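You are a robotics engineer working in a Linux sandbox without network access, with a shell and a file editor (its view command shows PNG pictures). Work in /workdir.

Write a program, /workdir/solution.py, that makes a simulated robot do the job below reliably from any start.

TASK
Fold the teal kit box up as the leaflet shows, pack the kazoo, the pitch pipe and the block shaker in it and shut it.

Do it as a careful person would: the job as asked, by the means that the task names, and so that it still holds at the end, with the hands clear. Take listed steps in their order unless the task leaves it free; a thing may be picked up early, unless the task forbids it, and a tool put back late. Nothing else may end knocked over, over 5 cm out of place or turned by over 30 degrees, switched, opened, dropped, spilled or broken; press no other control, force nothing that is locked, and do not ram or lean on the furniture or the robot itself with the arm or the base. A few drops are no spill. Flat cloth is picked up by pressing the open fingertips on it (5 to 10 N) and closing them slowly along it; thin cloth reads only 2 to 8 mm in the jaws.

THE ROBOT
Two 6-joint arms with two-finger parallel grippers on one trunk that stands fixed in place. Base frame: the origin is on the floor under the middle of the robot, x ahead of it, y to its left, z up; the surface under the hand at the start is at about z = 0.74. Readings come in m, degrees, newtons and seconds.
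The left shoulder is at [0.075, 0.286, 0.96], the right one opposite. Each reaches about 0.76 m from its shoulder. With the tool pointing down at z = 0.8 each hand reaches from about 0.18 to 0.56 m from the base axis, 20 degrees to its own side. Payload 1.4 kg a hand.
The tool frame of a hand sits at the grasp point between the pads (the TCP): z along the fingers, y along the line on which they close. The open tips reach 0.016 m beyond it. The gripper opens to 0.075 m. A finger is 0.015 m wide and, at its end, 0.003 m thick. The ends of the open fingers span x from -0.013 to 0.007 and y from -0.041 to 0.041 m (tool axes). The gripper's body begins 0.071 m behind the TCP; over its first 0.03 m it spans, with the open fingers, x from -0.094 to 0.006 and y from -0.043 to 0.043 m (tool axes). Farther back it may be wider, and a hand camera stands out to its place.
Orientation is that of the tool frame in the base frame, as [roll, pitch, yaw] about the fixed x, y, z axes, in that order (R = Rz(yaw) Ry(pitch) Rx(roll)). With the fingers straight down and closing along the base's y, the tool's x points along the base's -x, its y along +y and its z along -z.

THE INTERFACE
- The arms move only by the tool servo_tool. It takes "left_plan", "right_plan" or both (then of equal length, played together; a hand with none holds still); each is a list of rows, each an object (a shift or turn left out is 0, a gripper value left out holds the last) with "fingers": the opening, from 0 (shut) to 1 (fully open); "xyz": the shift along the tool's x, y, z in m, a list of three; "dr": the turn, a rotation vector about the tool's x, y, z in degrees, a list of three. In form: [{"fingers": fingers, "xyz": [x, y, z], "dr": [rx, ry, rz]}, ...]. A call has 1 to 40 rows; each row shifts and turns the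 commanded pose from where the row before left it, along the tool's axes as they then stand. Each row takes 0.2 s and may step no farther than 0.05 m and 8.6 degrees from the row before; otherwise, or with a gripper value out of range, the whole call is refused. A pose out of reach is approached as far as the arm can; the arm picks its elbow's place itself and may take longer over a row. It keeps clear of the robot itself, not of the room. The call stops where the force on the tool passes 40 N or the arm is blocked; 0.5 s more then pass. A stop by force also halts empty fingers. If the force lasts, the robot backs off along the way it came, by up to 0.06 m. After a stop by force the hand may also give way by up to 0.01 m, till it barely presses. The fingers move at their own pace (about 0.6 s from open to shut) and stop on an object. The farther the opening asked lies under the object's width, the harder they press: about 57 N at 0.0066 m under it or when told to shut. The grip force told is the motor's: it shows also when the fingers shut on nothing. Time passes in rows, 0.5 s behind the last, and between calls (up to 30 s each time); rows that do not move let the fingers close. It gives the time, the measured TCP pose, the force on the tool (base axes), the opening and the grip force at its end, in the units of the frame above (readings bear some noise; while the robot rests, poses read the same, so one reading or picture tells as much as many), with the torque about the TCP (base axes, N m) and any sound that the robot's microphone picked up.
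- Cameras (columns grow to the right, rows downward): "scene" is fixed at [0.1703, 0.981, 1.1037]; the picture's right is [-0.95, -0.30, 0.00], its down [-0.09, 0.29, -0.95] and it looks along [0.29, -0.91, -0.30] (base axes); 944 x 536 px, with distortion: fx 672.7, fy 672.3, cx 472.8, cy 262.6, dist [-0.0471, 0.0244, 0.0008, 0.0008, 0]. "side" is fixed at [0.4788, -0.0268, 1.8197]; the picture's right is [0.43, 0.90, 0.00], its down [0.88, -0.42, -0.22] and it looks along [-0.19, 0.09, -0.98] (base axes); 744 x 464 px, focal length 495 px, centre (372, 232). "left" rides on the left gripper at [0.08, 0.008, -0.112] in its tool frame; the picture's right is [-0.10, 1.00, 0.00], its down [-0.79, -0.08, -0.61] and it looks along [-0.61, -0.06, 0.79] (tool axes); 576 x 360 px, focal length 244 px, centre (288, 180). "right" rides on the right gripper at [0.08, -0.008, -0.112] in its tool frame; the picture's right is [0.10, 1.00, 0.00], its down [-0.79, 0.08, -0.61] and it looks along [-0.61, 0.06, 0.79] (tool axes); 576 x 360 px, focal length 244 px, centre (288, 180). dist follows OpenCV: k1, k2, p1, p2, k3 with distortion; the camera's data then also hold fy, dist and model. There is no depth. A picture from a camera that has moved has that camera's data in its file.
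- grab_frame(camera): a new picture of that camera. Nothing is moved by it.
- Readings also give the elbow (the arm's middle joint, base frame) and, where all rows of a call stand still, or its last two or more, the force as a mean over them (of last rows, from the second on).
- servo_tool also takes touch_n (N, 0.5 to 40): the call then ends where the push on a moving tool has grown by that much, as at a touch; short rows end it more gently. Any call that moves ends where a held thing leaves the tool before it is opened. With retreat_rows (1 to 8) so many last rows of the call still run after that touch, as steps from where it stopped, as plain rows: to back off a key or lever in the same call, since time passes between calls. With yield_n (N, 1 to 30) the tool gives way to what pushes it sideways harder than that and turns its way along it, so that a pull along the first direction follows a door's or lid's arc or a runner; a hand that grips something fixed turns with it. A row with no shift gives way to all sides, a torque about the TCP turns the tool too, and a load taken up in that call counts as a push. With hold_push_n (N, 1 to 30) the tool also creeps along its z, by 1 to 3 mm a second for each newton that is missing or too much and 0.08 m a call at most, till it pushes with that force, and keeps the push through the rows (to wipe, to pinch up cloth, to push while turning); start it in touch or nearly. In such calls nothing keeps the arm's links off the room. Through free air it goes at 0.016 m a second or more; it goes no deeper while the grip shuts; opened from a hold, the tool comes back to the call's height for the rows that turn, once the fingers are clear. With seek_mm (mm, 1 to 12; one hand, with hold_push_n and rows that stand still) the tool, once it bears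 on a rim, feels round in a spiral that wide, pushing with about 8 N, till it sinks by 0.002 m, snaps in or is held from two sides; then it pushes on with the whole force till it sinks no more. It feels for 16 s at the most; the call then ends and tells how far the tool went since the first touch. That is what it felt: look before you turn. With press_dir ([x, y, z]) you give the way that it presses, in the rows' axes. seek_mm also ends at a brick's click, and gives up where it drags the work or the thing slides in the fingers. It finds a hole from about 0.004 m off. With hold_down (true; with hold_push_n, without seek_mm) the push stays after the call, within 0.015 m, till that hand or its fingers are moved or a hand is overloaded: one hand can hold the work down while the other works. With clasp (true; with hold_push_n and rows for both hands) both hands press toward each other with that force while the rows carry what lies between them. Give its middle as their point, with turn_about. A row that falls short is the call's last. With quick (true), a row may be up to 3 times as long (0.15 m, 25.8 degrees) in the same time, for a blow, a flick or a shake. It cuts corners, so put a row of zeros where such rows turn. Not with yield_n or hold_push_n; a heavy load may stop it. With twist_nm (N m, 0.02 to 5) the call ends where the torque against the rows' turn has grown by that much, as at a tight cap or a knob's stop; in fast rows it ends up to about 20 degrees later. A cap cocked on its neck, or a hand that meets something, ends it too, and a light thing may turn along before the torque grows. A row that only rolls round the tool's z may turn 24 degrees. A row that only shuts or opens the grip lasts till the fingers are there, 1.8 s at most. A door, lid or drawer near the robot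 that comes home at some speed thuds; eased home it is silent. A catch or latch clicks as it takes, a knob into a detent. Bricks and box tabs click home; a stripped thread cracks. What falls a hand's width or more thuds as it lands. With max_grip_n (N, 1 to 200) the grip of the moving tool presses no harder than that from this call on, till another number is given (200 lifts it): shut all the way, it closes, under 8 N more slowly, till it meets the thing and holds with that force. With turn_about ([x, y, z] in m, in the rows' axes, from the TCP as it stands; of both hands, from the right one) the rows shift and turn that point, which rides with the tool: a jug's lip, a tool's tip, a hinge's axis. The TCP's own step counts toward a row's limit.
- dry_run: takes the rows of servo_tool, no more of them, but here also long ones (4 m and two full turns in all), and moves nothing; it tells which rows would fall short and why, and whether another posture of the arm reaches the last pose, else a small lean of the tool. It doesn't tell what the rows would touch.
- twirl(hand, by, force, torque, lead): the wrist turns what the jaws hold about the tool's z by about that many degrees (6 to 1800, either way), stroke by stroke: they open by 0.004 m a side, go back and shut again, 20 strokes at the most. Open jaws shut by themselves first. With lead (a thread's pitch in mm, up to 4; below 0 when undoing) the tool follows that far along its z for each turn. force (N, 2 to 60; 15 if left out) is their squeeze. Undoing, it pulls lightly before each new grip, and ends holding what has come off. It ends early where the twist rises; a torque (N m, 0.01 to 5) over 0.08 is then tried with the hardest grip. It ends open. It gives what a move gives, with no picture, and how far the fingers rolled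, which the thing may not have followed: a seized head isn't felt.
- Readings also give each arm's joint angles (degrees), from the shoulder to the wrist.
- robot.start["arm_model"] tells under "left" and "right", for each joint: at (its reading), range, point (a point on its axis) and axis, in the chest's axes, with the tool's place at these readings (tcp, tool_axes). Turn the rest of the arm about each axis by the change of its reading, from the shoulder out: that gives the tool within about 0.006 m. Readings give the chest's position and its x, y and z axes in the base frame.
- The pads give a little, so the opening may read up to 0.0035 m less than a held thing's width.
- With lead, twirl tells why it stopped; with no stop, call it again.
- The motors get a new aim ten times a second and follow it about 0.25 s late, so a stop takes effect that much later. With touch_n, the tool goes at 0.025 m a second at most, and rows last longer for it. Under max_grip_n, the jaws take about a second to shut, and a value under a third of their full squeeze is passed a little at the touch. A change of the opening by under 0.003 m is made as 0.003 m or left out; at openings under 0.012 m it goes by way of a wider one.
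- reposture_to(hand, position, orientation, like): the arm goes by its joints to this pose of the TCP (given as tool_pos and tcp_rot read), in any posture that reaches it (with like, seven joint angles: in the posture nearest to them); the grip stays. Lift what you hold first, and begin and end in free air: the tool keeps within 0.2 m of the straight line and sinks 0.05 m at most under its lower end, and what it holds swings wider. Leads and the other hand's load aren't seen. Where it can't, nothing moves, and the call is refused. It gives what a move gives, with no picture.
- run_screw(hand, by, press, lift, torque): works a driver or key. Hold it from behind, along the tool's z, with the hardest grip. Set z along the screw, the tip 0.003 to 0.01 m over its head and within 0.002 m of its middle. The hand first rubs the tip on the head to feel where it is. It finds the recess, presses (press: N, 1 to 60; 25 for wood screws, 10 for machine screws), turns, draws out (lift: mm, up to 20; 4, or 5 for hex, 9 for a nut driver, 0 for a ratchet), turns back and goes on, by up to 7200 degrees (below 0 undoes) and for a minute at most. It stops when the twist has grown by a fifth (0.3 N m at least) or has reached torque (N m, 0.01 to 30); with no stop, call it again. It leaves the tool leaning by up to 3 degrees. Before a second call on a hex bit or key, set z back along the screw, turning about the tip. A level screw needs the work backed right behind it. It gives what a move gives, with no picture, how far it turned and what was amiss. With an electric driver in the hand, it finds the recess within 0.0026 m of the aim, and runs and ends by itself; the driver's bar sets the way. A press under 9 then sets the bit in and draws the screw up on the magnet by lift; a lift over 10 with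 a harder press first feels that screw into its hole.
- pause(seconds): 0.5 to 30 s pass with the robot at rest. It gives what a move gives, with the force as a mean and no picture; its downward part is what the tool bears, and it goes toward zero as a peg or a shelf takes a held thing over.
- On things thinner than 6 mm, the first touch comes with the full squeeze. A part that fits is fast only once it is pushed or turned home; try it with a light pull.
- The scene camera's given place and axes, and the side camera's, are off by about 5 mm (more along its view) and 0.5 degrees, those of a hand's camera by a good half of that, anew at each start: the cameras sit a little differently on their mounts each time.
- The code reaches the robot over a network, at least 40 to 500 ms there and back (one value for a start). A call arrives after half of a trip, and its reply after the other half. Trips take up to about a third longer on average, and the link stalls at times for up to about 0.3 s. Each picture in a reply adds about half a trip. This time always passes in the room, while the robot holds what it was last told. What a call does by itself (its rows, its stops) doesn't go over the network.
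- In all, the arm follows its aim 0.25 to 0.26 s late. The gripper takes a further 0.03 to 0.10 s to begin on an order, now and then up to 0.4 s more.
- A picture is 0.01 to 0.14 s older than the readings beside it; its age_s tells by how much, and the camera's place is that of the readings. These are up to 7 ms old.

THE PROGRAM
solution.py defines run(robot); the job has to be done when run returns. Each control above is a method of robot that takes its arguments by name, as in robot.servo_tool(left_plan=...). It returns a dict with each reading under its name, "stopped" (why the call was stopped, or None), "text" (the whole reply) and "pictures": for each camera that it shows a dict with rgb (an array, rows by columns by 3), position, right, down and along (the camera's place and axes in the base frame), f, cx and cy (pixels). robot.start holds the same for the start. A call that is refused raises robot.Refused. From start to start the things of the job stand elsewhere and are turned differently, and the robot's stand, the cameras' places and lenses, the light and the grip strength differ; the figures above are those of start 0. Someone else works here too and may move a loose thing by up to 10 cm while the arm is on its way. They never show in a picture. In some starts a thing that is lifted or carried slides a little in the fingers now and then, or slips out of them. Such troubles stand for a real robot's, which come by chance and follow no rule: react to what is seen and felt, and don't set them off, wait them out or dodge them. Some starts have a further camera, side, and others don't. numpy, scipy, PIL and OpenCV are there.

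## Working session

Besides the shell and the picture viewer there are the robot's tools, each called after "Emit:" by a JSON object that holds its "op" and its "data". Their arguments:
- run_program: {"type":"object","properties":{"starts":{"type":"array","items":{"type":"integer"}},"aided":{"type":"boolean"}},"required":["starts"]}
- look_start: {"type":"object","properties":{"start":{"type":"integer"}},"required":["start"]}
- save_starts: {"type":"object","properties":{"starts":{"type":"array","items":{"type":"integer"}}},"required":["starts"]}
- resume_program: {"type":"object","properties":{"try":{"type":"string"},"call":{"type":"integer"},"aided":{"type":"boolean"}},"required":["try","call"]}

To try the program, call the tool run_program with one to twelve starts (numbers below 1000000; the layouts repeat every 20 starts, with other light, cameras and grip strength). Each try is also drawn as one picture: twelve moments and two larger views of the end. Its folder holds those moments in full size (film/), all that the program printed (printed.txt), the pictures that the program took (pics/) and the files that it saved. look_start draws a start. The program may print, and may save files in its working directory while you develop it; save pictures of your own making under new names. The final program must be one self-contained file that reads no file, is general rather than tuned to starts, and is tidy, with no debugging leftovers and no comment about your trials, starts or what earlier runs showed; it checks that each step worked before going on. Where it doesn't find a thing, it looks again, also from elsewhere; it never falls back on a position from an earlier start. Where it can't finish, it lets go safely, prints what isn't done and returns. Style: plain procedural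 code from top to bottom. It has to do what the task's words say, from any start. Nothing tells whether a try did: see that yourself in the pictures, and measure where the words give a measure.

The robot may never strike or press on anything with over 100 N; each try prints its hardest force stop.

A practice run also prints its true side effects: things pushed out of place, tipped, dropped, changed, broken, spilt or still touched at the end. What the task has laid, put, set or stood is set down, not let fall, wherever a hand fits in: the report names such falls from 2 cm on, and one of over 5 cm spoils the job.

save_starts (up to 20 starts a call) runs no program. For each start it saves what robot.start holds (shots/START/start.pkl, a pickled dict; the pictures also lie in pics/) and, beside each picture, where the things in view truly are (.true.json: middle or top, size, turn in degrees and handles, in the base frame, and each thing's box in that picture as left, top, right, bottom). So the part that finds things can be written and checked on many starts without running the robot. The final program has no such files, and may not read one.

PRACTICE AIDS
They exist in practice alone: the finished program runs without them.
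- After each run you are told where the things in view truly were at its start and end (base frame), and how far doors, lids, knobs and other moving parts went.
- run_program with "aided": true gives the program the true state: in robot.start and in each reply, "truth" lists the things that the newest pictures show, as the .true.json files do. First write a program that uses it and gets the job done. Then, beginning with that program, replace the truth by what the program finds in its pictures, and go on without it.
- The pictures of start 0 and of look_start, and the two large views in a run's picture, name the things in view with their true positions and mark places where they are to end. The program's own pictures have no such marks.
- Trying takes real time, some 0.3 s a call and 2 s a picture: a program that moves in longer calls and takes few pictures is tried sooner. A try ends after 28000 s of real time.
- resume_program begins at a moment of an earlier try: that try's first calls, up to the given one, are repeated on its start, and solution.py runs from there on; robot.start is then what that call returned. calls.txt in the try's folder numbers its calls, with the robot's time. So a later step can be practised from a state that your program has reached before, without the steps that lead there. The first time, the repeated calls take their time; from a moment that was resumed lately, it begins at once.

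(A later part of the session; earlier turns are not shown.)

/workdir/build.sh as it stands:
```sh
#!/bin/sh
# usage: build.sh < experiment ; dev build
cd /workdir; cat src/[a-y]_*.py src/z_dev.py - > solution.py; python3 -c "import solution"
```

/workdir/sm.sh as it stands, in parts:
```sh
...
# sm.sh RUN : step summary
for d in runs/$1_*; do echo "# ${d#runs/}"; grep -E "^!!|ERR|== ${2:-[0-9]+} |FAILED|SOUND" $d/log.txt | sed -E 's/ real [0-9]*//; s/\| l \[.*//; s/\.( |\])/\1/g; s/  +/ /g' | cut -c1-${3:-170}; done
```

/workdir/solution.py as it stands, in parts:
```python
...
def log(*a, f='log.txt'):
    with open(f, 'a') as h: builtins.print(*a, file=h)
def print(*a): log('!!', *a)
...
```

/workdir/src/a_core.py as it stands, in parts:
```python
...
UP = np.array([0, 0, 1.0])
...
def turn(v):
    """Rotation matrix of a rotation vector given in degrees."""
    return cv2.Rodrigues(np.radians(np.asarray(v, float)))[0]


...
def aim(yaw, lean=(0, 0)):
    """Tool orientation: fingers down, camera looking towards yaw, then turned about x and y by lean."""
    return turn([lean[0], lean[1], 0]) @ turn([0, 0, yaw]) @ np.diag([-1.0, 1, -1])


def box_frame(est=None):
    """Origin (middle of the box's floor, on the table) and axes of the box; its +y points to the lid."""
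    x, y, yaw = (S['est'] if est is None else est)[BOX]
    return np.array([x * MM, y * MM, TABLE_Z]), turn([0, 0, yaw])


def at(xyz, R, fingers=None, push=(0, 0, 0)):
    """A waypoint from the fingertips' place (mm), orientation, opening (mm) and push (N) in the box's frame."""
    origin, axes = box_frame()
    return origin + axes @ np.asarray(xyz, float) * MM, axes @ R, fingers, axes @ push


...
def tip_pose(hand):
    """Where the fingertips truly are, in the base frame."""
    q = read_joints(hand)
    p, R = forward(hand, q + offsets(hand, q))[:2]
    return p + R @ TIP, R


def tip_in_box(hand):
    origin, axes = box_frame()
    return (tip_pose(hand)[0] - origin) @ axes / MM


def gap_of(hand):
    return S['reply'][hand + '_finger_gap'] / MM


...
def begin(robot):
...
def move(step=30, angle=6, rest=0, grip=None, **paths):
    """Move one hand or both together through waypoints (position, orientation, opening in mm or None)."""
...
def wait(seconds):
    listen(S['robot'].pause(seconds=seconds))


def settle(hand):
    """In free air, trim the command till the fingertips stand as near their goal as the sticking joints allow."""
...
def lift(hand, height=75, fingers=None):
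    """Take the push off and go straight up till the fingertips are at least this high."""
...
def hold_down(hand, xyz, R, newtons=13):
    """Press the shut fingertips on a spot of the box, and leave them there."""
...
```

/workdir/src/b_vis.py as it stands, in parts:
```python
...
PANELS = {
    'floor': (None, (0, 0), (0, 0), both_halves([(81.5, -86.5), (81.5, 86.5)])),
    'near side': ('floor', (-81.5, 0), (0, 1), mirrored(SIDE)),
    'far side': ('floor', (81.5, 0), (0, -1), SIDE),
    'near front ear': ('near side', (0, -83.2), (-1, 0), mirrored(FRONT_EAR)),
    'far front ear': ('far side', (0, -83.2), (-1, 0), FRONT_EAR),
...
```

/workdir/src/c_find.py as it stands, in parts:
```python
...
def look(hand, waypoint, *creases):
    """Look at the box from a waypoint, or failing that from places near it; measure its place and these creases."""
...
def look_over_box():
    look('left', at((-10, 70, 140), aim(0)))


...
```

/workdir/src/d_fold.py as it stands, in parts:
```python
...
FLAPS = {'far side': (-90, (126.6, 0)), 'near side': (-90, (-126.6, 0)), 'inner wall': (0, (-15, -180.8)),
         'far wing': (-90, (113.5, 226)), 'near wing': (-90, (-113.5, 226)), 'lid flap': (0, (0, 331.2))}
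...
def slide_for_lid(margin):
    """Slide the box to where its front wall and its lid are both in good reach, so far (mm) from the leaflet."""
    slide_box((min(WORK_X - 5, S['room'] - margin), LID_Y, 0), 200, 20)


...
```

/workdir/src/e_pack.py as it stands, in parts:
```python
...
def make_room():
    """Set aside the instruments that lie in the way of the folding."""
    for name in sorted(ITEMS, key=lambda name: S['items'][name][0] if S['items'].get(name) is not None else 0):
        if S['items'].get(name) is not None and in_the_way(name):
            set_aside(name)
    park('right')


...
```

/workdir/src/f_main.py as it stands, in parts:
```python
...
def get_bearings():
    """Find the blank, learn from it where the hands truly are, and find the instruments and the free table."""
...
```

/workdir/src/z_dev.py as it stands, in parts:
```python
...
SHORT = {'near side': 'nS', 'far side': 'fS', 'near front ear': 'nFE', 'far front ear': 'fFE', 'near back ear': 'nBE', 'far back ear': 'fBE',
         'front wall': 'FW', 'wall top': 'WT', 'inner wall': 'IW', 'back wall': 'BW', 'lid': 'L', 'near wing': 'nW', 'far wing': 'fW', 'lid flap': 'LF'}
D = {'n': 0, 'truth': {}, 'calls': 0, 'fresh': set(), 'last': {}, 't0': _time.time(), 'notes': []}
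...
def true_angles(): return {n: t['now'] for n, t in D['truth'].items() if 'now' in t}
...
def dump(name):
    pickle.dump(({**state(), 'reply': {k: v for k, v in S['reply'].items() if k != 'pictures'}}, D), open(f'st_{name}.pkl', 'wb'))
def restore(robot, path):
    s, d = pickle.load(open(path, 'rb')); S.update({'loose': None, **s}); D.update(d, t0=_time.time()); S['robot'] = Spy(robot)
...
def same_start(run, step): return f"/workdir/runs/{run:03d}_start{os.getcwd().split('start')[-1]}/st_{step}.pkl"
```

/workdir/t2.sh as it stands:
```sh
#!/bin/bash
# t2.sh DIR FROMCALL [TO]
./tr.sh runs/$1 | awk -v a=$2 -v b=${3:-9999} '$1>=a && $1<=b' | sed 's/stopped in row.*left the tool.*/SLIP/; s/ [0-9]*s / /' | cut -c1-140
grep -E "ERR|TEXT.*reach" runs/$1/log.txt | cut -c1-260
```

```bash
cd /workdir && ls runs | tail -20; ls runs/092_start4; for s in 4 11 9; do echo "## $s"; sed -n '/== 7 /,$p' runs/092_start$s/log.txt | sed -E 's/ real [0-9]*//; s/\.( |\])/\1/g; s/  +/ /g' | cut -c1-190 | head -30; done
```

```text
086_start3
086_start8
087_start0
087_start12
087_start16
087_start3
087_start5
087_start8
088_start16
089_start12
090_start12
091_start12
092_start1
092_start10
092_start11
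092_start2
092_start4
092_start6
092_start7
092_start9
c
calls.txt
film.png
log.txt
printed.txt
solution.py
st_0.pkl
st_1.pkl
st_2.pkl
st_3.pkl
st_4.pkl
st_5.pkl
st_6.pkl
st_7.pkl
trace.txt
v
## 4
[329 975s] == 7 lock_front_wall | nBE85 nS89 nFE90 FW89 fBE84 IW98 fS90 WT81 fFE90 | box [358 54 -1]
 resume 7 at 330
 332 fit l ok 143/177 d[-1 -1 1] box [359 52 -1] err [ 1 -2 -0]
 337 fit l ok 116/149 d[ 2 -5 -0] fW14/0(n32) box [358 56 -1] err [-0 2 -0]
 pinch fW i34 g75 F16 A0 | i32 g67 F15 A1 | i37 g42 F23 A0 | i38 g35 F23 A0 | i38 g35 F24 A0 | i37 g11 F23 A0 bias 0
 350 fit l ok 121/138 d[-1 1 -0] fW13/0(n32) box [356 55 -1] err [-2 -0 -0]
 pinch fW i31 g74 F16 A0 | i31 g67 F15 A0 | i36 g44 F22 A0 bias 0
 360 fit l ok 121/144 d[-1 0 -0] fW14/0(n32) box [356 55 -1] err [-2 -0 -0]
 pinch fW i33 g75 F16 A0 | i31 g66 F15 A1 | i37 g45 F22 A0 | i37 g33 F25 A0 | i37 g33 F24 A0 | i36 g12 F22 A0 bias 0
 372 fit l ok 138/152 d[-1 1 -0] fW-1/0(n44) box [356 54 -2] err [-3 -1 -1]
 pinch fW i27 g72 F16 A0 | i26 g62 F17 A0 | i31 g61 F21 A18 | i32 g40 F24 A5 bias 0
 381 fit l ok 134/149 d[-1 -0 -0] fW1/5(n44) box [356 55 -2] err [-3 -0 0]
 pinch fW i28 g72 F16 A5 | i27 g62 F16 A5 | i32 g61 F21 A20 | i20 g40 F13 A50 bias 0
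 390 fit l ok 115/131 d[ 8 -1 0] fW23/26(n44) box [354 55 -1] err [-3 -0 -1]
 pinch fW i35 g75 F16 A26 | i33 g65 F16 A26 | i35 g45 F21 A89 | i32 g33 F21 A106 | i32 g33 F20 A107 | i28 g10 F12 A150 bias 0
 402 fit l ok 106/135 d[ 3 -1 1] fW90/90(n2) box [355 54 -0] err [-2 -1 -0]
 407 fit l ok 144/225 d[-3 2 0] box [357 53 -0] err [ 0 -2 -0]
 414 fit l ok 109/128 d[-0 -2 -0] nW3/0(n45) box [356 55 -0] err [-1 -0 -0]
 pinch nW i23 g72 F11 A0 | i21 g58 F14 A1 | i20 g42 F15 A0 | i22 g41 F14 A0 bias 0
 427 fit l ok 114/129 d[ 0 -0 -0] nW5/0(n44) box [356 55 -0] err [-1 -0 -0]
 pinch nW i25 g72 F13 A0 | i23 g60 F16 A0 | i22 g43 F14 A0 | i24 g39 F15 A0 bias 0
 439 fit l ok 118/132 d[ 1 -0 -0] nW3/0(n45) box [355 55 -0] err [-2 0 -0]
 pinch nW i25 g72 F11 A0 | i24 g60 F17 A0 | i24 g41 F15 A0 | i25 g41 F15 A0 bias 0
 451 fit l ok 115/127 d[0 0 0] nW3/0(n45) box [355 55 -0] err [-2 -0 -0]
 pinch nW i25 g72 F11 A0 | i24 g60 F16 A0 | i23 g39 F14 A0 | i24 g39 F14 A0 bias 0
 463 fit l ok 121/131 d[-0 0 0] nW4/0(n45) box [356 55 -0] err [-1 -0 -0]
 pinch nW i26 g74 F11 A0 | i24 g60 F15 A0 | i23 g44 F17 A0 | i24 g40 F15 A0 bias 0
 476 fit l ok 121/132 d[0 0 0] nW4/0(n45) box [356 55 -0] err [-1 -0 -0]
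 pinch nW i25 g72 F14 A0 | i24 g60 F18 A0 | i24 g41 F15 A0 | i25 g41 F16 A0 bias 0
 488 fit l ok 115/130 d[ 1 -0 -0] nW3/0(n45) box [356 55 -0] err [-1 0 -0]
## 11
[340 940s] == 7 lock_front_wall | nS89 FW90 nFE90 WT80 nBE83 fS90 IW99 fFE90 fBE84 | box [357 50 -2]
 resume 7 at 341
 343 fit l ok 152/238 d[0 0 1] box [360 51 -1] err [3 1 1]
 348 fit l ok 122/149 d[ 2 -5 0] fW18/0(n32) box [360 54 -1] err [3 4 1]
 pinch fW i34 g75 F14 A0 | i33 g69 F14 A1 | i38 g44 F22 A3 | i39 g36 F24 A3 | i40 g36 F23 A3 | i38 g12 F21 A3 bias 0
 360 fit l ok 135/141 d[-2 2 -0] fW-1/3(n43) box [359 53 -1] err [2 3 1]
 pinch fW i28 g71 F15 A3 | i28 g63 F14 A5 | i32 g62 F20 A21 | i30 g39 F18 A10 bias 0
 369 fit l ok 129/148 d[ 1 -1 -0] fW16/10(n34) box [359 53 -1] err [2 3 1]
 pinch fW i34 g75 F15 A10 | i32 g67 F13 A12 | i26 g43 F11 A65 | i23 g33 F13 A52 bias 0
 379 fit l ok 122/137 d[25 -5 0] fW30/31(n43) box [354 53 3] err [1 4 1]
 pinch fW i37 g75 F14 A31 | i34 g64 F12 A32 | i35 g46 F20 A89 | i31 g34 F15 A104 | i31 g32 F18 A108 | i29 g10 F11 A152 bias 0
 391 fit l ok 90/100 d[2 0 0] fW91/91(n0) box [354 52 3] err [1 2 1]
 397 fit l ok 155/244 d[-1 1 0] box [354 51 3] err [1 1 1]
 403 fit l ok 124/131 d[ 1 -1 0] nW3/0(n45) box [354 52 3] err [1 2 1]
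 pinch nW i26 g72 F10 A0 | i21 g56 F13 A2 | i17 g40 F13 A0 | i18 g39 F13 A0 bias 0
 416 fit l ok 120/132 d[ 1 -0 0] nW4/0(n45) box [354 52 3] err [1 2 1]
 pinch nW bias 0
!! Trying to fold the lid's wings and flap up: the left hand cannot reach [0.254, 0.273, 0.742].
[416 1178s] FAILED | nS89 FW90 nFE90 WT80 nBE83 fS90 IW99 fFE90 fBE84 fW91 | box [353 50 2] | l [-64.8 223.6 81.6] g72.5 | r [-2.2 -1.6 -1.3] g0.0
 427 fit l ok 150/237 d[-2 2 1] box [357 51 3] err [5 1 1]
 433 fit l ok 119/131 d[ 1 -2 0] nW4/0(n45) box [355 52 3] err [3 2 1]
 pinch nW i27 g72 F9 A0 | i22 g59 F14 A1 | i21 g40 F11 A0 | i22 g40 F13 A0 bias 0
 447 fit l ok 120/131 d[ 2 -0 0] nW5/0(n45) box [354 52 3] err [2 2 1]
 pinch nW bias 0
!! Trying to fold the lid's wings and flap up: the left hand cannot reach [0.254, 0.273, 0.742].
[447 1255s] FAILED | nS89 FW90 nFE90 WT80 nBE83 fS90 IW99 fFE90 fBE84 fW91 | box [352 50 2] | l [-63.1 223.2 80.9] g72.7 | r [-0.3 -2.5 -1.4] g0.0
 458 fit l ok 151/242 d[-1 2 1] box [355 51 3] err [3 1 1]
 464 fit l ok 121/131 d[ 1 -1 -0] nW3/0(n45) box [354 52 3] err [2 2 1]
 pinch nW bias 0
!! Trying to fold the lid's wings and flap up: the left hand cannot reach [0.254, 0.273, 0.742].
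## 9
[347 1035s] == 7 lock_front_wall | nS89 nBE86 IW99 WT80 nFE90 FW89 fFE90 fS90 fBE84 | box [358 48 -2]
 resume 7 at 348
 350 fit l ok 153/245 d[-2 0 1] box [360 56 -1] err [2 8 1]
 355 fit l ok 142/156 d[ 2 -2 0] fW-3/0(n43) box [359 58 -1] err [ 1 10 1]
 pinch fW i25 g71 F14 A0 | i25 g60 F15 A0 | i27 g39 F21 A0 | i30 g39 F20 A0 bias 0
 367 fit l ok 147/153 d[-1 2 -0] fW-2/0(n44) box [358 57 -1] err [-0 9 1]
 pinch fW i28 g72 F15 A0 | i27 g62 F13 A0 | i30 g41 F22 A0 | i32 g41 F21 A0 bias 0
 379 fit l ok 146/158 d[-1 -0 0] fW-2/0(n44) box [358 57 -2] err [-1 9 1]
 pinch fW i28 g72 F16 A0 | i26 g62 F15 A0 | i30 g41 F21 A0 | i32 g40 F23 A0 bias 0
 388 fit l ok 143/157 d[-0 -0 0] fW-2/0(n44) box [358 57 -2] err [-1 9 1]
 pinch fW i26 g72 F14 A0 | i26 g61 F14 A0 | i28 g41 F21 A0 | i31 g40 F22 A0 bias 0
 397 fit l ok 147/153 d[-1 0 0] fW-2/0(n45) box [358 57 -2] err [-1 9 1]
 pinch fW i26 g72 F16 A0 | i25 g60 F15 A1 | i29 g40 F20 A0 | i30 g39 F20 A0 bias 0
 406 fit l ok 144/158 d[-1 0 0] fW-2/0(n45) box [358 58 -2] err [-1 9 1]
 pinch fW i26 g72 F14 A0 | i26 g60 F14 A0 | i29 g40 F21 A0 | i30 g40 F22 A0 bias 0
 416 fit l ok 146/158 d[-0 0 0] fW-2/0(n44) box [358 57 -2] err [-1 8 1]
 pinch fW i27 g71 F14 A0 | i27 g61 F13 A0 | i30 g41 F22 A0 | i32 g41 F22 A0 bias 0
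 426 fit l ok 148/158 d[-0 -0 0] fW-2/0(n44) box [359 57 -2] err [-0 8 1]
 pinch fW i28 g72 F16 A0 | i28 g63 F14 A0 | i32 g51 F22 A0 | i33 g41 F22 A0 bias 0
 435 fit l ok 146/152 d[-0 -0 0] fW-2/0(n45) box [358 58 -2] err [-1 9 1]
 pinch fW i25 g71 F15 A0 | i25 g59 F15 A0 | i29 g46 F20 A0 | i30 g38 F20 A0 bias 0
 445 fit l ok 148/158 d[-0 -0 0] fW-2/0(n45) box [359 58 -2] err [-0 9 1]
 pinch fW i27 g71 F16 A0 | i27 g62 F15 A0 | i31 g41 F19 A0 | i32 g41 F19 A0 bias 0
!! Trying to fold the lid's wings and flap up: the far wing does not stay up.
[454 1384s] FAILED | nS89 nBE86 IW99 WT80 nFE90 FW89 fFE90 fS90 fBE84 | box [359 49 -3] | l [ 85.5 225.9 73 ] g71.3 | r [-0.1 -1.1 0.8] g0.0
 463 fit l ok 150/237 d[-2 1 1] box [362 57 -2] err [3 8 1]
 470 fit l ok 143/157 d[ 1 -2 0] fW-3/0(n43) box [360 59 -2] err [ 1 10 1]
 pinch fW i28 g71 F15 A0 | i27 g62 F15 A0 | i31 g42 F21 A0 | i32 g38 F20 A0 bias 0
 479 fit l ok 143/149 d[-1 2 0] fW-3/0(n43) box [359 58 -2] err [0 9 1]
 pinch fW i28 g71 F15 A0 | i27 g62 F16 A0 | i31 g42 F22 A0 | i32 g38 F22 A0 bias 0
```

```bash
cd /workdir; nproc; free -g
```

```text
2
               total        used        free      shared  buff/cache   available
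Mem:               3           0           3           0           0           3
Swap:              0           0           0
```

```bash
cd /workdir && for s in 1 6 7 10; do grep -E "== (0|2|7|8|10|11) " runs/092_start$s/log.txt | sed -E 's/ \|.*//' | tr '\n' ' '; echo; done; ls -l --time-style=full-iso runs/092_start*/solution.py runs/092_start*/log.txt | awk '{print $7, $9}' | cut -c1-8,19- | sort | tr '\n' ' '
python3 - <<'E'
import re,glob,collections
st=collections.defaultdict(list)
for f in sorted(glob.glob('/workdir/runs/087_*/log.txt')+glob.glob('/workdir/runs/092_*/log.txt')):
    s=f.split('start')[1].split('/')[0]
    res=collections.defaultdict(str)
    for l in open(f):
        m=re.match(r'\s+pinch (\w+) (.*) bias',l)
        if not m or not m[2].strip(): continue
        A=[int(x) for x in re.findall(r'A(-?\d+)',m[2])]; g=[int(x) for x in re.findall(r'g(\d+)',m[2])]
        res[m[1]]+= ('.' if max(A)<8 else 'o' if max(A)<30 else 'X') if A[0]<12 else '+'
    print(s,' '.join(f'{k}:{v[:14]}' for k,v in res.items()))
E
```

```text
[28 53s real 85] == 0 get_bearings [169 452s real 901] == 2 raise_sides [385 1051s real 2066] == 7 lock_front_wall [590 1632s real 3231] == 8 raise_wings_and_flap [625 1766s real 3535] == 10 raise_back_wall [738 1974s real 3839] == 11 pack 
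[22 46s real 76] == 0 get_bearings [162 422s real 858] == 2 raise_sides [425 1087s real 2205] == 7 lock_front_wall [668 1819s real 3738] == 8 raise_wings_and_flap [705 1949s real 4040] == 10 raise_back_wall [795 2090s real 4256] == 11 pack 
[33 90s real 144] == 0 get_bearings [170 517s real 1033] == 2 raise_sides [369 1092s real 2173] == 7 lock_front_wall [669 2019s real 4134] == 8 raise_wings_and_flap [698 2126s real 4380] == 10 raise_back_wall [756 2253s real 4571] == 11 pack 
[24 43s real 76] == 0 get_bearings [235 550s real 1142] == 2 raise_sides [418 1042s real 2182] == 7 lock_front_wall [664 1703s real 3616] == 8 raise_wings_and_flap [688 1783s real 3810] == 10 raise_back_wall 
12:41:30 runs/092_start1/solution.py 12:41:30 runs/092_start2/solution.py 12:41:33 runs/092_start10/solution.py 12:41:33 runs/092_start9/solution.py 12:41:59 runs/092_start4/solution.py 12:42:00 runs/092_start7/solution.py 12:42:01 runs/092_start11/solution.py 12:42:02 runs/092_start6/solution.py 13:19:22 runs/092_start2/log.txt 13:39:02 runs/092_start11/log.txt 13:47:06 runs/092_start10/log.txt 14:01:53 runs/092_start7/log.txt 14:06:46 runs/092_start6/log.txt 14:17:18 runs/092_start4/log.txt 14:18:44 runs/092_start9/log.txt 14:29:33 runs/092_start1/log.txt 0 fS:oX+ nS:oX++ IW:X++ fW:oo++ nW:oX++ LF:X+
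12 fS:.X+ nS:o+++ IW:X++ fW:ooX++ nW:ooo+++++ LF:X+
16 fS:oX+ nS:.o+++ IW:o++ fW:oX+ nW:oo+++++ LF:X+
3 fS:oX+ nS:oX++ IW:X++ fW:.....oX+ nW:.ooX+++ LF:X+
5 fS:oX+ nS:.X++ IW:X++ fW:oX+ nW:oX+++ LF:X+
8 fS:oX++ nS:oX+++ IW:.oX++ fW:..oX+ nW:oooX+++ LF:X+
1 fS:X+ nS:.X++ IW:X++ fW:oX++ nW:oo+++ LF:X+
10 fS:..X++ nS:oX++ IW:X++ fW:oX++ nW:......oX++ LF:X+
11 fS:.X+ nS:oX++ IW:X++ fW:.oX+ nW:............
2 fS:oX++ nS:X++ IW:X++
4 fS:oX+ nS:oX++ IW:X++ fW:...oX+ nW:..............
6 fS:oX+ nS:X++ IW:oooX+ fW:..........o++ nW:oX++ LF:X+
7 fS:oX+ nS:.o+++ IW:X++ fW:....ooX+ nW:oooooooX++ LF:X+
9 fS:.oX++ nS:oX++ IW:X++ fW:..............
```

```bash
cd /workdir && sed -n '358,364p' runs/092_start9/calls.txt | cut -c1-330; ./t2.sh 092_start9 356 379; grep -n "pinch LF" -B2 runs/092_start1/log.txt | cut -c1-200; cat tr.sh
```

```text
358 1064.2 s servo_tool
359 1065.9 s servo_tool
360 1068.8 s servo_tool
361 1070.8 s servo_tool
362 1074.7 s servo_tool
363 1079.7 s servo_tool
364 1087.5 s pause
356 pinch:1000 | B 358 48 -2 | l[ 84 225.4 7 ] g70.9/0 F[-1 -1 2.] 
357 settle:299 | B 358 48 -2 | l[ 84 225.7 5.8] g70.9/0 F[-3 0 1.] 
358 settle:299 | B 358 48 -2 | l[ 85.2 225.7 5.5] g70.9/0 F[-1 -0 0.] 
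359 settle:299 | B 358 48 -2 | l[ 88.2 225.6 7.5] g70.9/0 F[ 1 0 -2.] 
360 pinch:1003 | B 358 48 -2 | l[ 87.2 224.6 -2.9] g70.9/0 F[ 2 -0 14.] 
361 pinch:1011 | B 358 48 -2 | l[ 81.9 224.2 -2.6] g59.8/15 F[ 3 -1 15.] 
362 pinch:1016 | B 358 48 -2 | l[ 69.7 223.7 0 ] g39.2/0 F[ 2 -0 21.] 
363 pinch:1017 | B 358 48 -2 | l[ 63.5 223.9 8.2] g38.9/0 F[-1 -0 20.] 
364 pinch:1027 | B 358 48 -2 
365 pinch:1028 | B 358 48 -2 | l[ 88.5 224.5 72.8] g70.9/0 F[-6 -0 -0.] 
366 travel:227 | B 358 48 -2 | l[ 72.7 224.5 82.8] g74.9/0 F[ 5 1 -0.] 
368 pinch:1000 | B 358 48 -2 | l[ 88.8 226 9.5] g72.0/0 F[-3 -0 2.] 
369 settle:299 | B 358 48 -2 | l[ 88.9 225.1 9.2] g72.0/0 F[-0 0 1.] 
370 settle:299 | B 358 48 -2 | l[ 85.1 225.4 5.2] g72.0/0 F[-1 -0 1.] 
371 settle:299 | B 358 48 -2 | l[ 85.8 225.4 6.6] g72.0/0 F[ 1 -1 -1.] 
372 pinch:1003 | B 359 48 -2 | l[ 84.7 224.3 -3.2] g72.0/0 F[ 1 -0 15.] 
373 pinch:1011 | B 359 48 -3 | l[ 80.9 223 -2.8] g61.6/15 F[ 4 -1 13.] 
374 pinch:1016 | B 359 48 -3 | l[ 67 224.3 -0.8] g41.0/0 F[ 3 -0 22.] 
375 pinch:1017 | B 359 48 -3 | l[ 62.6 224.3 8.7] g40.7/0 F[ 0 -1 21.] 
376 pinch:1027 | B 359 48 -3 
377 pinch:1028 | B 359 48 -3 | l[ 86.2 226.4 71.5] g71.6/0 F[-4 -1 -0.] 
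378 travel:227 | B 359 48 -3 | l[ 69.8 225.9 81.6] g74.5/0 F[ 5 -1 -0.] 
94-  563 fit l ok 133/237 d[-1.  1.  0.]  box [362.  44.   2.] err [ 5. -0. -0.]
95-  568 fit l ok 130/181 d[-1. -2.  1.] LF-2/0(n30) box [361.  45.   2.] err [ 4.  1. -0.]
96:     pinch LF i26 g71 F14 A0 | i24 g58 F14 A0 | i25 g58 F18 A16 | i18 g44 F17 A52 bias 0
97-  577 fit l ok 132/185 d[1. 2. 1.] LF28/27(n32) box [360.  43.   2.] err [ 3. -1. -0.]
98:     pinch LF i31 g75 F15 A27 | i30 g61 F13 A28 | i29 g43 F20 A89 | i29 g29 F19 A112 bias 0
#!/bin/bash
# compact trace of a run dir
cut -c1-190 $1/trace.txt | sed 's/<[a-z_]*:[0-9]*//; s/| B \[ *\([^]]*\)\]/B \1/; s/  */ /g; s/\. / /g'
```

```bash
cd /workdir && cat > exp093.py <<'E'
def trial(name, land=-2, grip=15, push=16, push2=20, tip=0, inside=26, rate=0.8, end=5, side=2, first=-1.2):
    hand, (yaw, middle) = 'left', FLAPS[name]
    axis = np.array([*PANELS[name][2], 0.0]); inward = np.cross(axis, UP)
    depth = (np.array([*PANELS[name][1], 0]) - [*middle, 0]) @ inward
    hinge = np.array([*middle, 2.0]) + depth * inward
    wide = min(75, inside + depth + 9)
    R = aim(yaw) @ turn([0, tip, 0])
    def pose(roll, gap, order, push=push2, z=0, side=0):
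        Q = turn(axis * roll)
        pin = hinge + inside * inward + (z + 7 * np.sin(np.radians(-tip))) * UP
        return at(pin - Q @ inward * gap / 2, Q @ R, order, side * inward - push * UP)
    def go(*poses, **how): move(**how, **{hand: poses})
    def rd():
        y = box_frame()[1].T @ tip_pose(hand)[1][:, 1]; y = y * np.sign(y @ inward)
        i = (tip_in_box(hand) - hinge) @ inward + abs(y @ inward) * gap_of(hand) / 2
        return f"r{-np.degrees(np.arcsin(y[2])):.1f} i{i:.0f} g{gap_of(hand):.0f} A{true_angles()[name]:.1f}"
    out = []
    try:
        go(pose(land, wide, wide, 0, 25), pose(land, wide, wide, 0, 10), step=15, grip=200)
        settle(hand); out.append(rd().split()[0])
        go(*(pose(land, wide, wide, p, -1) for p in (0, 1.5, 3, 4.5)), pose(land, wide, wide, push - 1), step=3); out.append(rd())
        go(pose(land, inside + depth, 40, push), step=2.5, grip=grip, rest=4); out.append(rd())
        go(*[pose(r, inside + depth, 40, side=side) for r in np.arange(first, end + .01, rate)]); out.append(rd())
        wait(2); out.append(f"A{true_angles()[name]:.1f}")
        go(pose(0, wide, wide, 10), pose(0, wide, wide, 0), pose(0, wide, wide, 0, 25), step=8, grip=200)
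    except Failed as e:
        out.append(str(e)[:40]); lift(hand, 30, 75)
    if true_angles()[name] > 0.7:
        spot = hinge - (depth - 8) * inward + 30 * inward
        go(at(spot + 20 * UP, R, 60), at(spot + 3 * UP, R, 60), at(spot, R, 60, -12 * UP), at(spot, R, 60), at(spot + 25 * UP, R, 60), step=6)
    return ' | '.join(out)
def exp(robot):
    begin(robot); get_bearings(); make_room(); slide_for_lid(140)
    hold_down('right', (0, 0, 3), aim(0, (30, 0))); dump('a'); log('resume a at', D['calls'])
    for name in ('far wing', 'near wing'):
        for kw in [{}, dict(land=-5), dict(land=-5, first=-4.4), dict(grip=10), dict(grip=25), dict(tip=20), dict(tip=-20), dict(side=6), dict(rate=2), dict(inside=14), {}]:
            yaw, (x, y) = FLAPS[name]
            look('left', at((0.6 * x, y, 80), aim(yaw)))
            log('T', SHORT[name], kw, trial(name, **kw))
E
./build.sh < exp093.py
```

```text
(no output)
```

Emit:
{"op": "run_program", "data": {"starts": [9,4], "aided": true}}

```text
start 9: the program ran to its end; ended at 584 s after 252 calls; force stops 0; side effects: wb box is still touched; picture: runs/093_start9/film.png
truly, at the start (base frame, m): teal kit box middle [0.392, -0.092, 0.741], turned -8.0 degrees; kazoo middle [0.24, -0.278, 0.753], turned 141.0 degrees; teal kit box inside top [0.393, -0.09, 0.743], turned -8.0 degrees; pitch pipe middle [0.529, -0.315, 0.749], turned 5.0 degrees; block shaker middle [0.327, -0.362, 0.755], turned -92.0 degrees; teal kit box left side middle [0.289, -0.078, 0.741], turned to 0.0 degrees (shut 90.0, open 0.0); teal kit box left back ear middle [0.304, 0.03, 0.741], turned to 0.0 degrees (shut 90.0, open 0.0); teal kit box inner wall middle [0.371, -0.251, 0.741], turned to 0.0 degrees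 (shut 90.0, open 0.0); teal kit box wall top middle [0.374, -0.226, 0.741], turned to -0.0 degrees (shut 90.0, open 0.0); teal kit box left front ear middle [0.274, -0.189, 0.741], turned to -0.0 degrees (shut 90.0, open 0.0); teal kit box back wall middle [0.407, 0.016, 0.741], turned to -0.0 degrees (shut 90.0, open 0.0); teal kit box front wall middle [0.378, -0.2, 0.741], turned to -0.0 degrees (shut 90.0, open 0.0); teal kit box left lid wing middle [0.328, 0.135, 0.741], turned to 0.0 degrees (shut 90.0, open 0.0); teal kit box lid middle [0.421, 0.119, 0.741], turned to 0.0 degrees (shut 90.0, open 0.0); teal kit box right front ear middle [0.48, -0.217, 0.741], turned to -0.0 degrees (shut 90.0, open 0.0); blue patch lead middle [0.265, -0.557, 0.743]
truly, at the end (base frame, m): teal kit box middle [0.356, 0.032, 0.741], turned -3.0 degrees; kazoo middle [0.24, -0.278, 0.753], turned 141.0 degrees; teal kit box inside top [0.356, 0.034, 0.743], turned -3.0 degrees; pitch pipe middle [0.529, -0.315, 0.749], turned 5.0 degrees; block shaker middle [0.327, -0.362, 0.755], turned -92.0 degrees; teal kit box left lid wing middle [0.271, 0.253, 0.742], turned to 0.0 degrees (shut 90.0, open 0.0); teal kit box lid middle [0.365, 0.246, 0.741], turned to -0.0 degrees (shut 90.0, open 0.0); teal kit box front wall middle [0.351, -0.077, 0.742], turned to 0.0 degrees (shut 90.0, open 0.0); teal kit box right side middle [0.46, 0.028, 0.742], turned to 0.0 degrees (shut 90.0, open 0.0); teal kit box left side middle [0.252, 0.037, 0.742], turned to 0.0 degrees (shut 90.0, open 0.0); teal kit box back wall middle [0.36, 0.142, 0.741], turned to 0.0 degrees (shut 90.0, open 0.0); teal kit box wall top middle [0.35, -0.103, 0.742], turned to -0.0 degrees (shut 90.0, open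 0.0); teal kit box left back ear middle [0.257, 0.146, 0.742], turned to 0.0 degrees (shut 90.0, open 0.0); teal kit box lid flap middle [0.369, 0.345, 0.742], turned to 0.1 degrees (shut 90.0, open 0.0); teal kit box right front ear middle [0.455, -0.084, 0.742], turned to 0.0 degrees (shut 90.0, open 0.0); teal kit box left front ear middle [0.247, -0.075, 0.742], turned to 0.0 degrees (shut 90.0, open 0.0)
truly, parts that move: teal kit box left side turns from 90 (shut) to 0 (open) degrees: 0 at the start, 0 to 0 on the way, 0 at the end; teal kit box left back ear turns from 90 (shut) to 0 (open) degrees: 0 at the start, 0 to 0 on the way, 0 at the end; teal kit box inner wall turns from 90 (shut) to 0 (open) degrees: 0 at the start, 0 to 0 on the way, -0 at the end; teal kit box wall top turns from 90 (shut) to 0 (open) degrees: -0 at the start, -0 to -0 on the way, -0 at the end; teal kit box left front ear turns from 90 (shut) to 0 (open) degrees: -0 at the start, -0 to -0 on the way, 0 at the end; teal kit box back wall turns from 90 (shut) to 0 (open) degrees: -0 at the start, -0 to -0 on the way, 0 at the end; teal kit box front wall turns from 90 (shut) to 0 (open) degrees: -0 at the start, -0 to -0 on the way, 0 at the end; teal kit box left lid wing turns from 90 (shut) to 0 (open) degrees: 0 at the start, 0 to 12.3 on the way, 0 at the end

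start 4: the program ran to its end; ended at 321 s after 143 calls; force stops 0; side effects: none; picture: runs/093_start4/film.png
truly, at the start (base frame, m): teal kit box middle [0.391, 0.055, 0.741], turned 30.0 degrees; kazoo middle [0.284, -0.3, 0.753], turned 66.0 degrees; teal kit box inside top [0.39, 0.056, 0.743], turned 30.0 degrees; pitch pipe middle [0.558, -0.14, 0.749], turned 61.0 degrees; block shaker middle [0.508, -0.235, 0.755], turned 60.0 degrees; teal kit box left back ear middle [0.246, 0.096, 0.741], turned to 0.0 degrees (shut 90.0, open 0.0); teal kit box left side middle [0.301, 0.002, 0.741], turned to 0.0 degrees (shut 90.0, open 0.0); teal kit box back wall middle [0.335, 0.149, 0.741], turned to -0.0 degrees (shut 90.0, open 0.0); teal kit box left front ear middle [0.358, -0.094, 0.741], turned to -0.0 degrees (shut 90.0, open 0.0); teal kit box left lid wing middle [0.2, 0.194, 0.741], turned to 0.0 degrees (shut 90.0, open 0.0); blue patch lead middle [0.315, -0.507, 0.743]; teal kit box lid middle [0.283, 0.239, 0.741], turned to 0.0 degrees (shut 90.0, open 0.0); yellow patch lead middle [0.395, -0.507, 0.743]; teal kit box front wall middle [0.446, -0.039, 0.741], turned to -0.0 degrees (shut 90.0, open 0.0); teal kit box right back ear middle [0.425, 0.201, 0.741], turned to 0.0 degrees (shut 90.0, open 0.0); teal kit box inner wall middle [0.472, -0.084, 0.741], turned to 0.0 degrees (shut 90.0, open 0.0)
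truly, at the end (base frame, m): teal kit box middle [0.364, 0.046, 0.742], turned 10.0 degrees; kazoo middle [0.284, -0.3, 0.753], turned 66.0 degrees; teal kit box inside top [0.363, 0.048, 0.743], turned 10.0 degrees; pitch pipe middle [0.558, -0.14, 0.749], turned 61.0 degrees; block shaker middle [0.508, -0.235, 0.755], turned 60.0 degrees; teal kit box lid middle [0.328, 0.256, 0.741], turned to 0.0 degrees (shut 90.0, open 0.0); teal kit box right lid wing middle [0.42, 0.275, 0.742], turned to 0.1 degrees (shut 90.0, open 0.0); teal kit box back wall middle [0.345, 0.154, 0.741], turned to -0.0 degrees (shut 90.0, open 0.0); teal kit box right back ear middle [0.448, 0.171, 0.742], turned to 0.0 degrees (shut 90.0, open 0.0); teal kit box lid flap middle [0.311, 0.354, 0.742], turned to 0.0 degrees (shut 90.0, open 0.0); teal kit box left lid wing middle [0.234, 0.243, 0.742], turned to 0.1 degrees (shut 90.0, open 0.0); teal kit box left back ear middle [0.243, 0.136, 0.742], turned to 0.0 degrees (shut 90.0, open 0.0); teal kit box right side middle [0.466, 0.064, 0.742], turned to 0.0 degrees (shut 90.0, open 0.0); teal kit box left side middle [0.261, 0.029, 0.742], turned to 0.0 degrees (shut 90.0, open 0.0); blue patch lead middle [0.315, -0.507, 0.743]; yellow patch lead middle [0.395, -0.507, 0.743]
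truly, parts that move: teal kit box left back ear turns from 90 (shut) to 0 (open) degrees: 0 at the start, 0 to 0 on the way, 0 at the end; teal kit box left side turns from 90 (shut) to 0 (open) degrees: 0 at the start, 0 to 0 on the way, 0 at the end; teal kit box back wall turns from 90 (shut) to 0 (open) degrees: -0 at the start, -0 to -0 on the way, -0 at the end; teal kit box left front ear turns from 90 (shut) to 0 (open) degrees: -0 at the start, -0 to -0 on the way, 0 at the end; teal kit box left lid wing turns from 90 (shut) to 0 (open) degrees: 0 at the start, 0 to 0.1 on the way, 0.1 at the end; teal kit box lid turns from 90 (shut) to 0 (open) degrees: 0 at the start, 0 to 0 on the way, 0 at the end; teal kit box front wall turns from 90 (shut) to 0 (open) degrees: -0 at the start, -0 to -0 on the way, 0 at the end; teal kit box right back ear turns from 90 (shut) to 0 (open) degrees: 0 at the start, 0 to 0 on the way, 0 at the end
```

```bash
cd /workdir; for d in runs/093_*; do echo "# $d"; grep -E "^T|ERR|resume" $d/log.txt | tr -d "'{}" | cut -c1-170; done
```

```text
# runs/093_start4
ERR Failed(the box does not slide to where it can be folded) [exp:begin(robot); get_bearings(); make_room(); slide_for_lid(140), "slide_for_lid:slide_box((min(WORK_X - 5,
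# runs/093_start9
resume a at 63
T fW  r-1.9 | r-2.3 i28 g71 A0.0 | r-2.1 i26 g62 A0.0 | r3.2 i31 g61 A10.4 | A10.4
T fW land: -5 r-5.3 | r-5.1 i26 g71 A0.0 | r-3.6 i12 g47 A0.0 | r4.4 i16 g47 A11.2 | A11.2
T fW land: -5, first: -4.4 r-5.3 | r-5.2 i27 g71 A0.0 | r-3.4 i13 g50 A0.0 | r4.7 i16 g47 A11.8 | A11.8
T fW grip: 10 r-1.9 | r-2.5 i28 g72 A0.0 | r-2.1 i24 g59 A1.3 | r3.5 i29 g59 A11.6 | A11.6
T fW grip: 25 r-2.4 | r-2.5 i28 g72 A0.0 | r-1.3 i15 g48 A3.0 | r4.3 i14 g41 A10.0 | A10.0
T fW tip: 20 r-2.0 | r-2.1 i25 g71 A0.0 | r-2.1 i22 g56 A0.6 | r3.4 i20 g51 A9.0 | A9.3
T fW tip: -20 r-2.1 | r-2.3 i28 g71 A0.0 | r-1.5 i21 g56 A2.1 | r4.1 i21 g50 A9.9 | A10.3
T fW side: 6 r-2.5 | r-2.5 i28 g71 A0.0 | r-2.3 i26 g60 A0.0 | r2.8 i32 g60 A10.4 | A10.4
T fW rate: 2 r-1.9 | r-2.3 i28 g72 A0.0 | r-2.4 i26 g62 A0.3 | r3.5 i31 g61 A11.7 | A12.0
T fW inside: 14 r-1.7 | r-2.4 i16 g59 A0.1 | r-2.6 i16 g51 A0.6 | r3.0 i20 g50 A9.5 | A9.5
T fW  r-1.8 | r-2.5 i28 g71 A0.0 | r-2.4 i27 g62 A0.6 | r3.0 i31 g62 A11.2 | A11.2
T nW  r-2.4 | r-1.8 i23 g72 A0.1 | r-1.9 i23 g59 A0.1 | r4.5 i24 g59 A10.6 | A10.6
T nW land: -5 r-4.9 | r-4.3 i23 g72 A0.0 | r-3.0 i12 g49 A0.3 | r5.9 i11 g48 A12.3 | A12.3
T nW land: -5, first: -4.4 r-4.7 | r-4.4 i23 g71 A0.1 | r-2.9 i12 g50 A0.2 | r6.0 i12 g49 A12.2 | A12.2
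T nW grip: 10 r-1.7 | r-2.1 i25 g71 A0.1 | r-1.4 i23 g60 A1.3 | r4.5 i23 g59 A11.2 | A11.2
T nW grip: 25 r-1.6 | r-2.0 i25 g71 A0.0 | r-1.4 i22 g59 A0.7 | r6.2 i8 g40 A0.4 | A0.4
T nW tip: 20 r-1.7 | r-2.0 i25 g71 A0.4 | r-1.7 i24 g60 A0.8 | r4.3 i24 g59 A10.8 | A10.8
T nW tip: -20 r-1.9 | r-1.7 i24 g72 A0.0 | r-1.7 i22 g59 A0.0 | r4.3 i23 g58 A9.3 | A9.3
T nW side: 6 r-1.5 | r-1.6 i24 g71 A0.2 | r-1.6 i23 g60 A0.2 | r4.6 i25 g59 A10.9 | A11.0
T nW rate: 2 r-1.6 | r-1.6 i23 g71 A0.0 | r-1.6 i23 g60 A0.1 | r5.2 i24 g59 A11.3 | A11.3
T nW inside: 14 r-1.8 | r-1.6 i12 g60 A0.0 | r-1.4 i11 g48 A0.2 | r4.7 i12 g48 A8.4 | A8.4
T nW  r-1.6 | r-1.6 i24 g72 A0.3 | r-1.8 i24 g60 A0.2 | r4.6 i24 g60 A10.9 | A10.9
```

```bash
cd /workdir && python3 - <<'E'
s=open('exp093.py').read()
s=s[:s.index('def exp(')]
s=s.replace("first=-1.2):","first=-1.2, more=0):").replace("""        wait(2); out.append(f"A{true_angles()[name]:.1f}")
""","""        for r in np.arange(end + 1.5, more, 1.5):
            if true_angles()[name] < 6: break
            go(pose(r, inside + depth - 1, 40, side=side)); out.append(rd())
""")
s+='''def exp(robot):
    restore(robot, same_start(92, 7)); look_over_box()
    hold_down('right', (0, 0, 3), aim(0, (30, 0)))
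    for name in ('far wing', 'near wing'):
        for kw in [{}, dict(end=2), dict(land=-4), dict(grip=10), dict(side=6), dict(more=18), dict(more=18, grip=10)]:
            yaw, (x, y) = FLAPS[name]
            look('left', at((0.6 * x, y, 80), aim(yaw)))
            log('T', SHORT[name], kw, trial(name, **kw), 'BW', true_angles()['back wall'], true_angles()['lid'])
'''
open('exp094.py','w').write(s)
E
./build.sh < exp094.py
```

```text
(no output)
```

Emit:
{"op": "resume_program", "data": {"try": "092_start4", "call": 330, "aided": true}}

```text
start 4: the program ran to its end; ended at 1256 s after 130 calls; force stops 0; side effects: wb box is still touched; wb box right side is still touched; picture: runs/094_start4/film.png
truly, at the start (base frame, m): teal kit box middle [0.391, 0.055, 0.741], turned 30.0 degrees; kazoo middle [0.284, -0.3, 0.753], turned 66.0 degrees; teal kit box inside top [0.39, 0.056, 0.743], turned 30.0 degrees; pitch pipe middle [0.558, -0.14, 0.749], turned 61.0 degrees; block shaker middle [0.508, -0.235, 0.755], turned 60.0 degrees; teal kit box left back ear middle [0.246, 0.096, 0.741], turned to 0.0 degrees (shut 90.0, open 0.0); teal kit box left side middle [0.301, 0.002, 0.741], turned to 0.0 degrees (shut 90.0, open 0.0); teal kit box back wall middle [0.335, 0.149, 0.741], turned to -0.0 degrees (shut 90.0, open 0.0); teal kit box left front ear middle [0.358, -0.094, 0.741], turned to -0.0 degrees (shut 90.0, open 0.0); teal kit box left lid wing middle [0.2, 0.194, 0.741], turned to 0.0 degrees (shut 90.0, open 0.0); blue patch lead middle [0.315, -0.507, 0.743]; teal kit box lid middle [0.283, 0.239, 0.741], turned to 0.0 degrees (shut 90.0, open 0.0); yellow patch lead middle [0.395, -0.507, 0.743]; teal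 kit box front wall middle [0.446, -0.039, 0.741], turned to -0.0 degrees (shut 90.0, open 0.0); teal kit box right back ear middle [0.425, 0.201, 0.741], turned to 0.0 degrees (shut 90.0, open 0.0); teal kit box inner wall middle [0.472, -0.084, 0.741], turned to 0.0 degrees (shut 90.0, open 0.0)
truly, at the end (base frame, m): teal kit box middle [0.358, 0.056, 0.741], turned -1.0 degrees; kazoo middle [0.284, -0.3, 0.753], turned 66.0 degrees; teal kit box inside top [0.358, 0.058, 0.743], turned -1.0 degrees; pitch pipe middle [0.558, -0.14, 0.749], turned 61.0 degrees; block shaker middle [0.508, -0.235, 0.755], turned 60.0 degrees; teal kit box left lid wing middle [0.267, 0.274, 0.742], turned to 0.6 degrees (shut 90.0, open 0.0); teal kit box inner wall middle [0.357, -0.023, 0.765], turned to 98.4 degrees (shut 90.0, open 0.0); teal kit box front wall middle [0.357, -0.031, 0.764], turned to 89.4 degrees (shut 90.0, open 0.0); teal kit box wall top middle [0.357, -0.027, 0.787], turned to 80.6 degrees (shut 90.0, open 0.0); teal kit box right side middle [0.44, 0.055, 0.764], turned to 88.9 degrees (shut 90.0, open 0.0); teal kit box right front ear middle [0.411, -0.028, 0.765], turned to 89.6 degrees (shut 90.0, open 0.0); teal kit box left side middle [0.276, 0.057, 0.764], turned to 88.7 degrees (shut 90.0, open 0.0); teal kit box left front ear middle [0.304, -0.026, 0.765], turned to 89.6 degrees (shut 90.0, open 0.0); teal kit box lid middle [0.361, 0.27, 0.742], turned to -0.0 degrees (shut 90.0, open 0.0); teal kit box right back ear middle [0.416, 0.142, 0.764], turned to 83.5 degrees (shut 90.0, open 0.0); teal kit box left back ear middle [0.303, 0.143, 0.764], turned to 84.6 degrees (shut 90.0, open 0.0)
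truly, parts that move: teal kit box left back ear turns from 90 (shut) to 0 (open) degrees: 0 at the start, -1.5 to 143.1 on the way, 84.6 at the end; teal kit box left side turns from 90 (shut) to 0 (open) degrees: 0 at the start, 0 to 134.9 on the way, 88.7 at the end; teal kit box back wall turns from 90 (shut) to 0 (open) degrees: -0 at the start, -0.1 to -0 on the way, 0 at the end; teal kit box left front ear turns from 90 (shut) to 0 (open) degrees: -0 at the start, -1.2 to 141 on the way, 89.6 at the end; teal kit box left lid wing turns from 90 (shut) to 0 (open) degrees: 0 at the start, 0 to 15.1 on the way, 0.6 at the end; teal kit box lid turns from 90 (shut) to 0 (open) degrees: 0 at the start, 0 to 0.1 on the way, -0 at the end; teal kit box front wall turns from 90 (shut) to 0 (open) degrees: -0 at the start, -0.1 to 90.6 on the way, 89.4 at the end; teal kit box right back ear turns from 90 (shut) to 0 (open) degrees: 0 at the start, 0 to 141.5 on the way, 83.5 at the end
```

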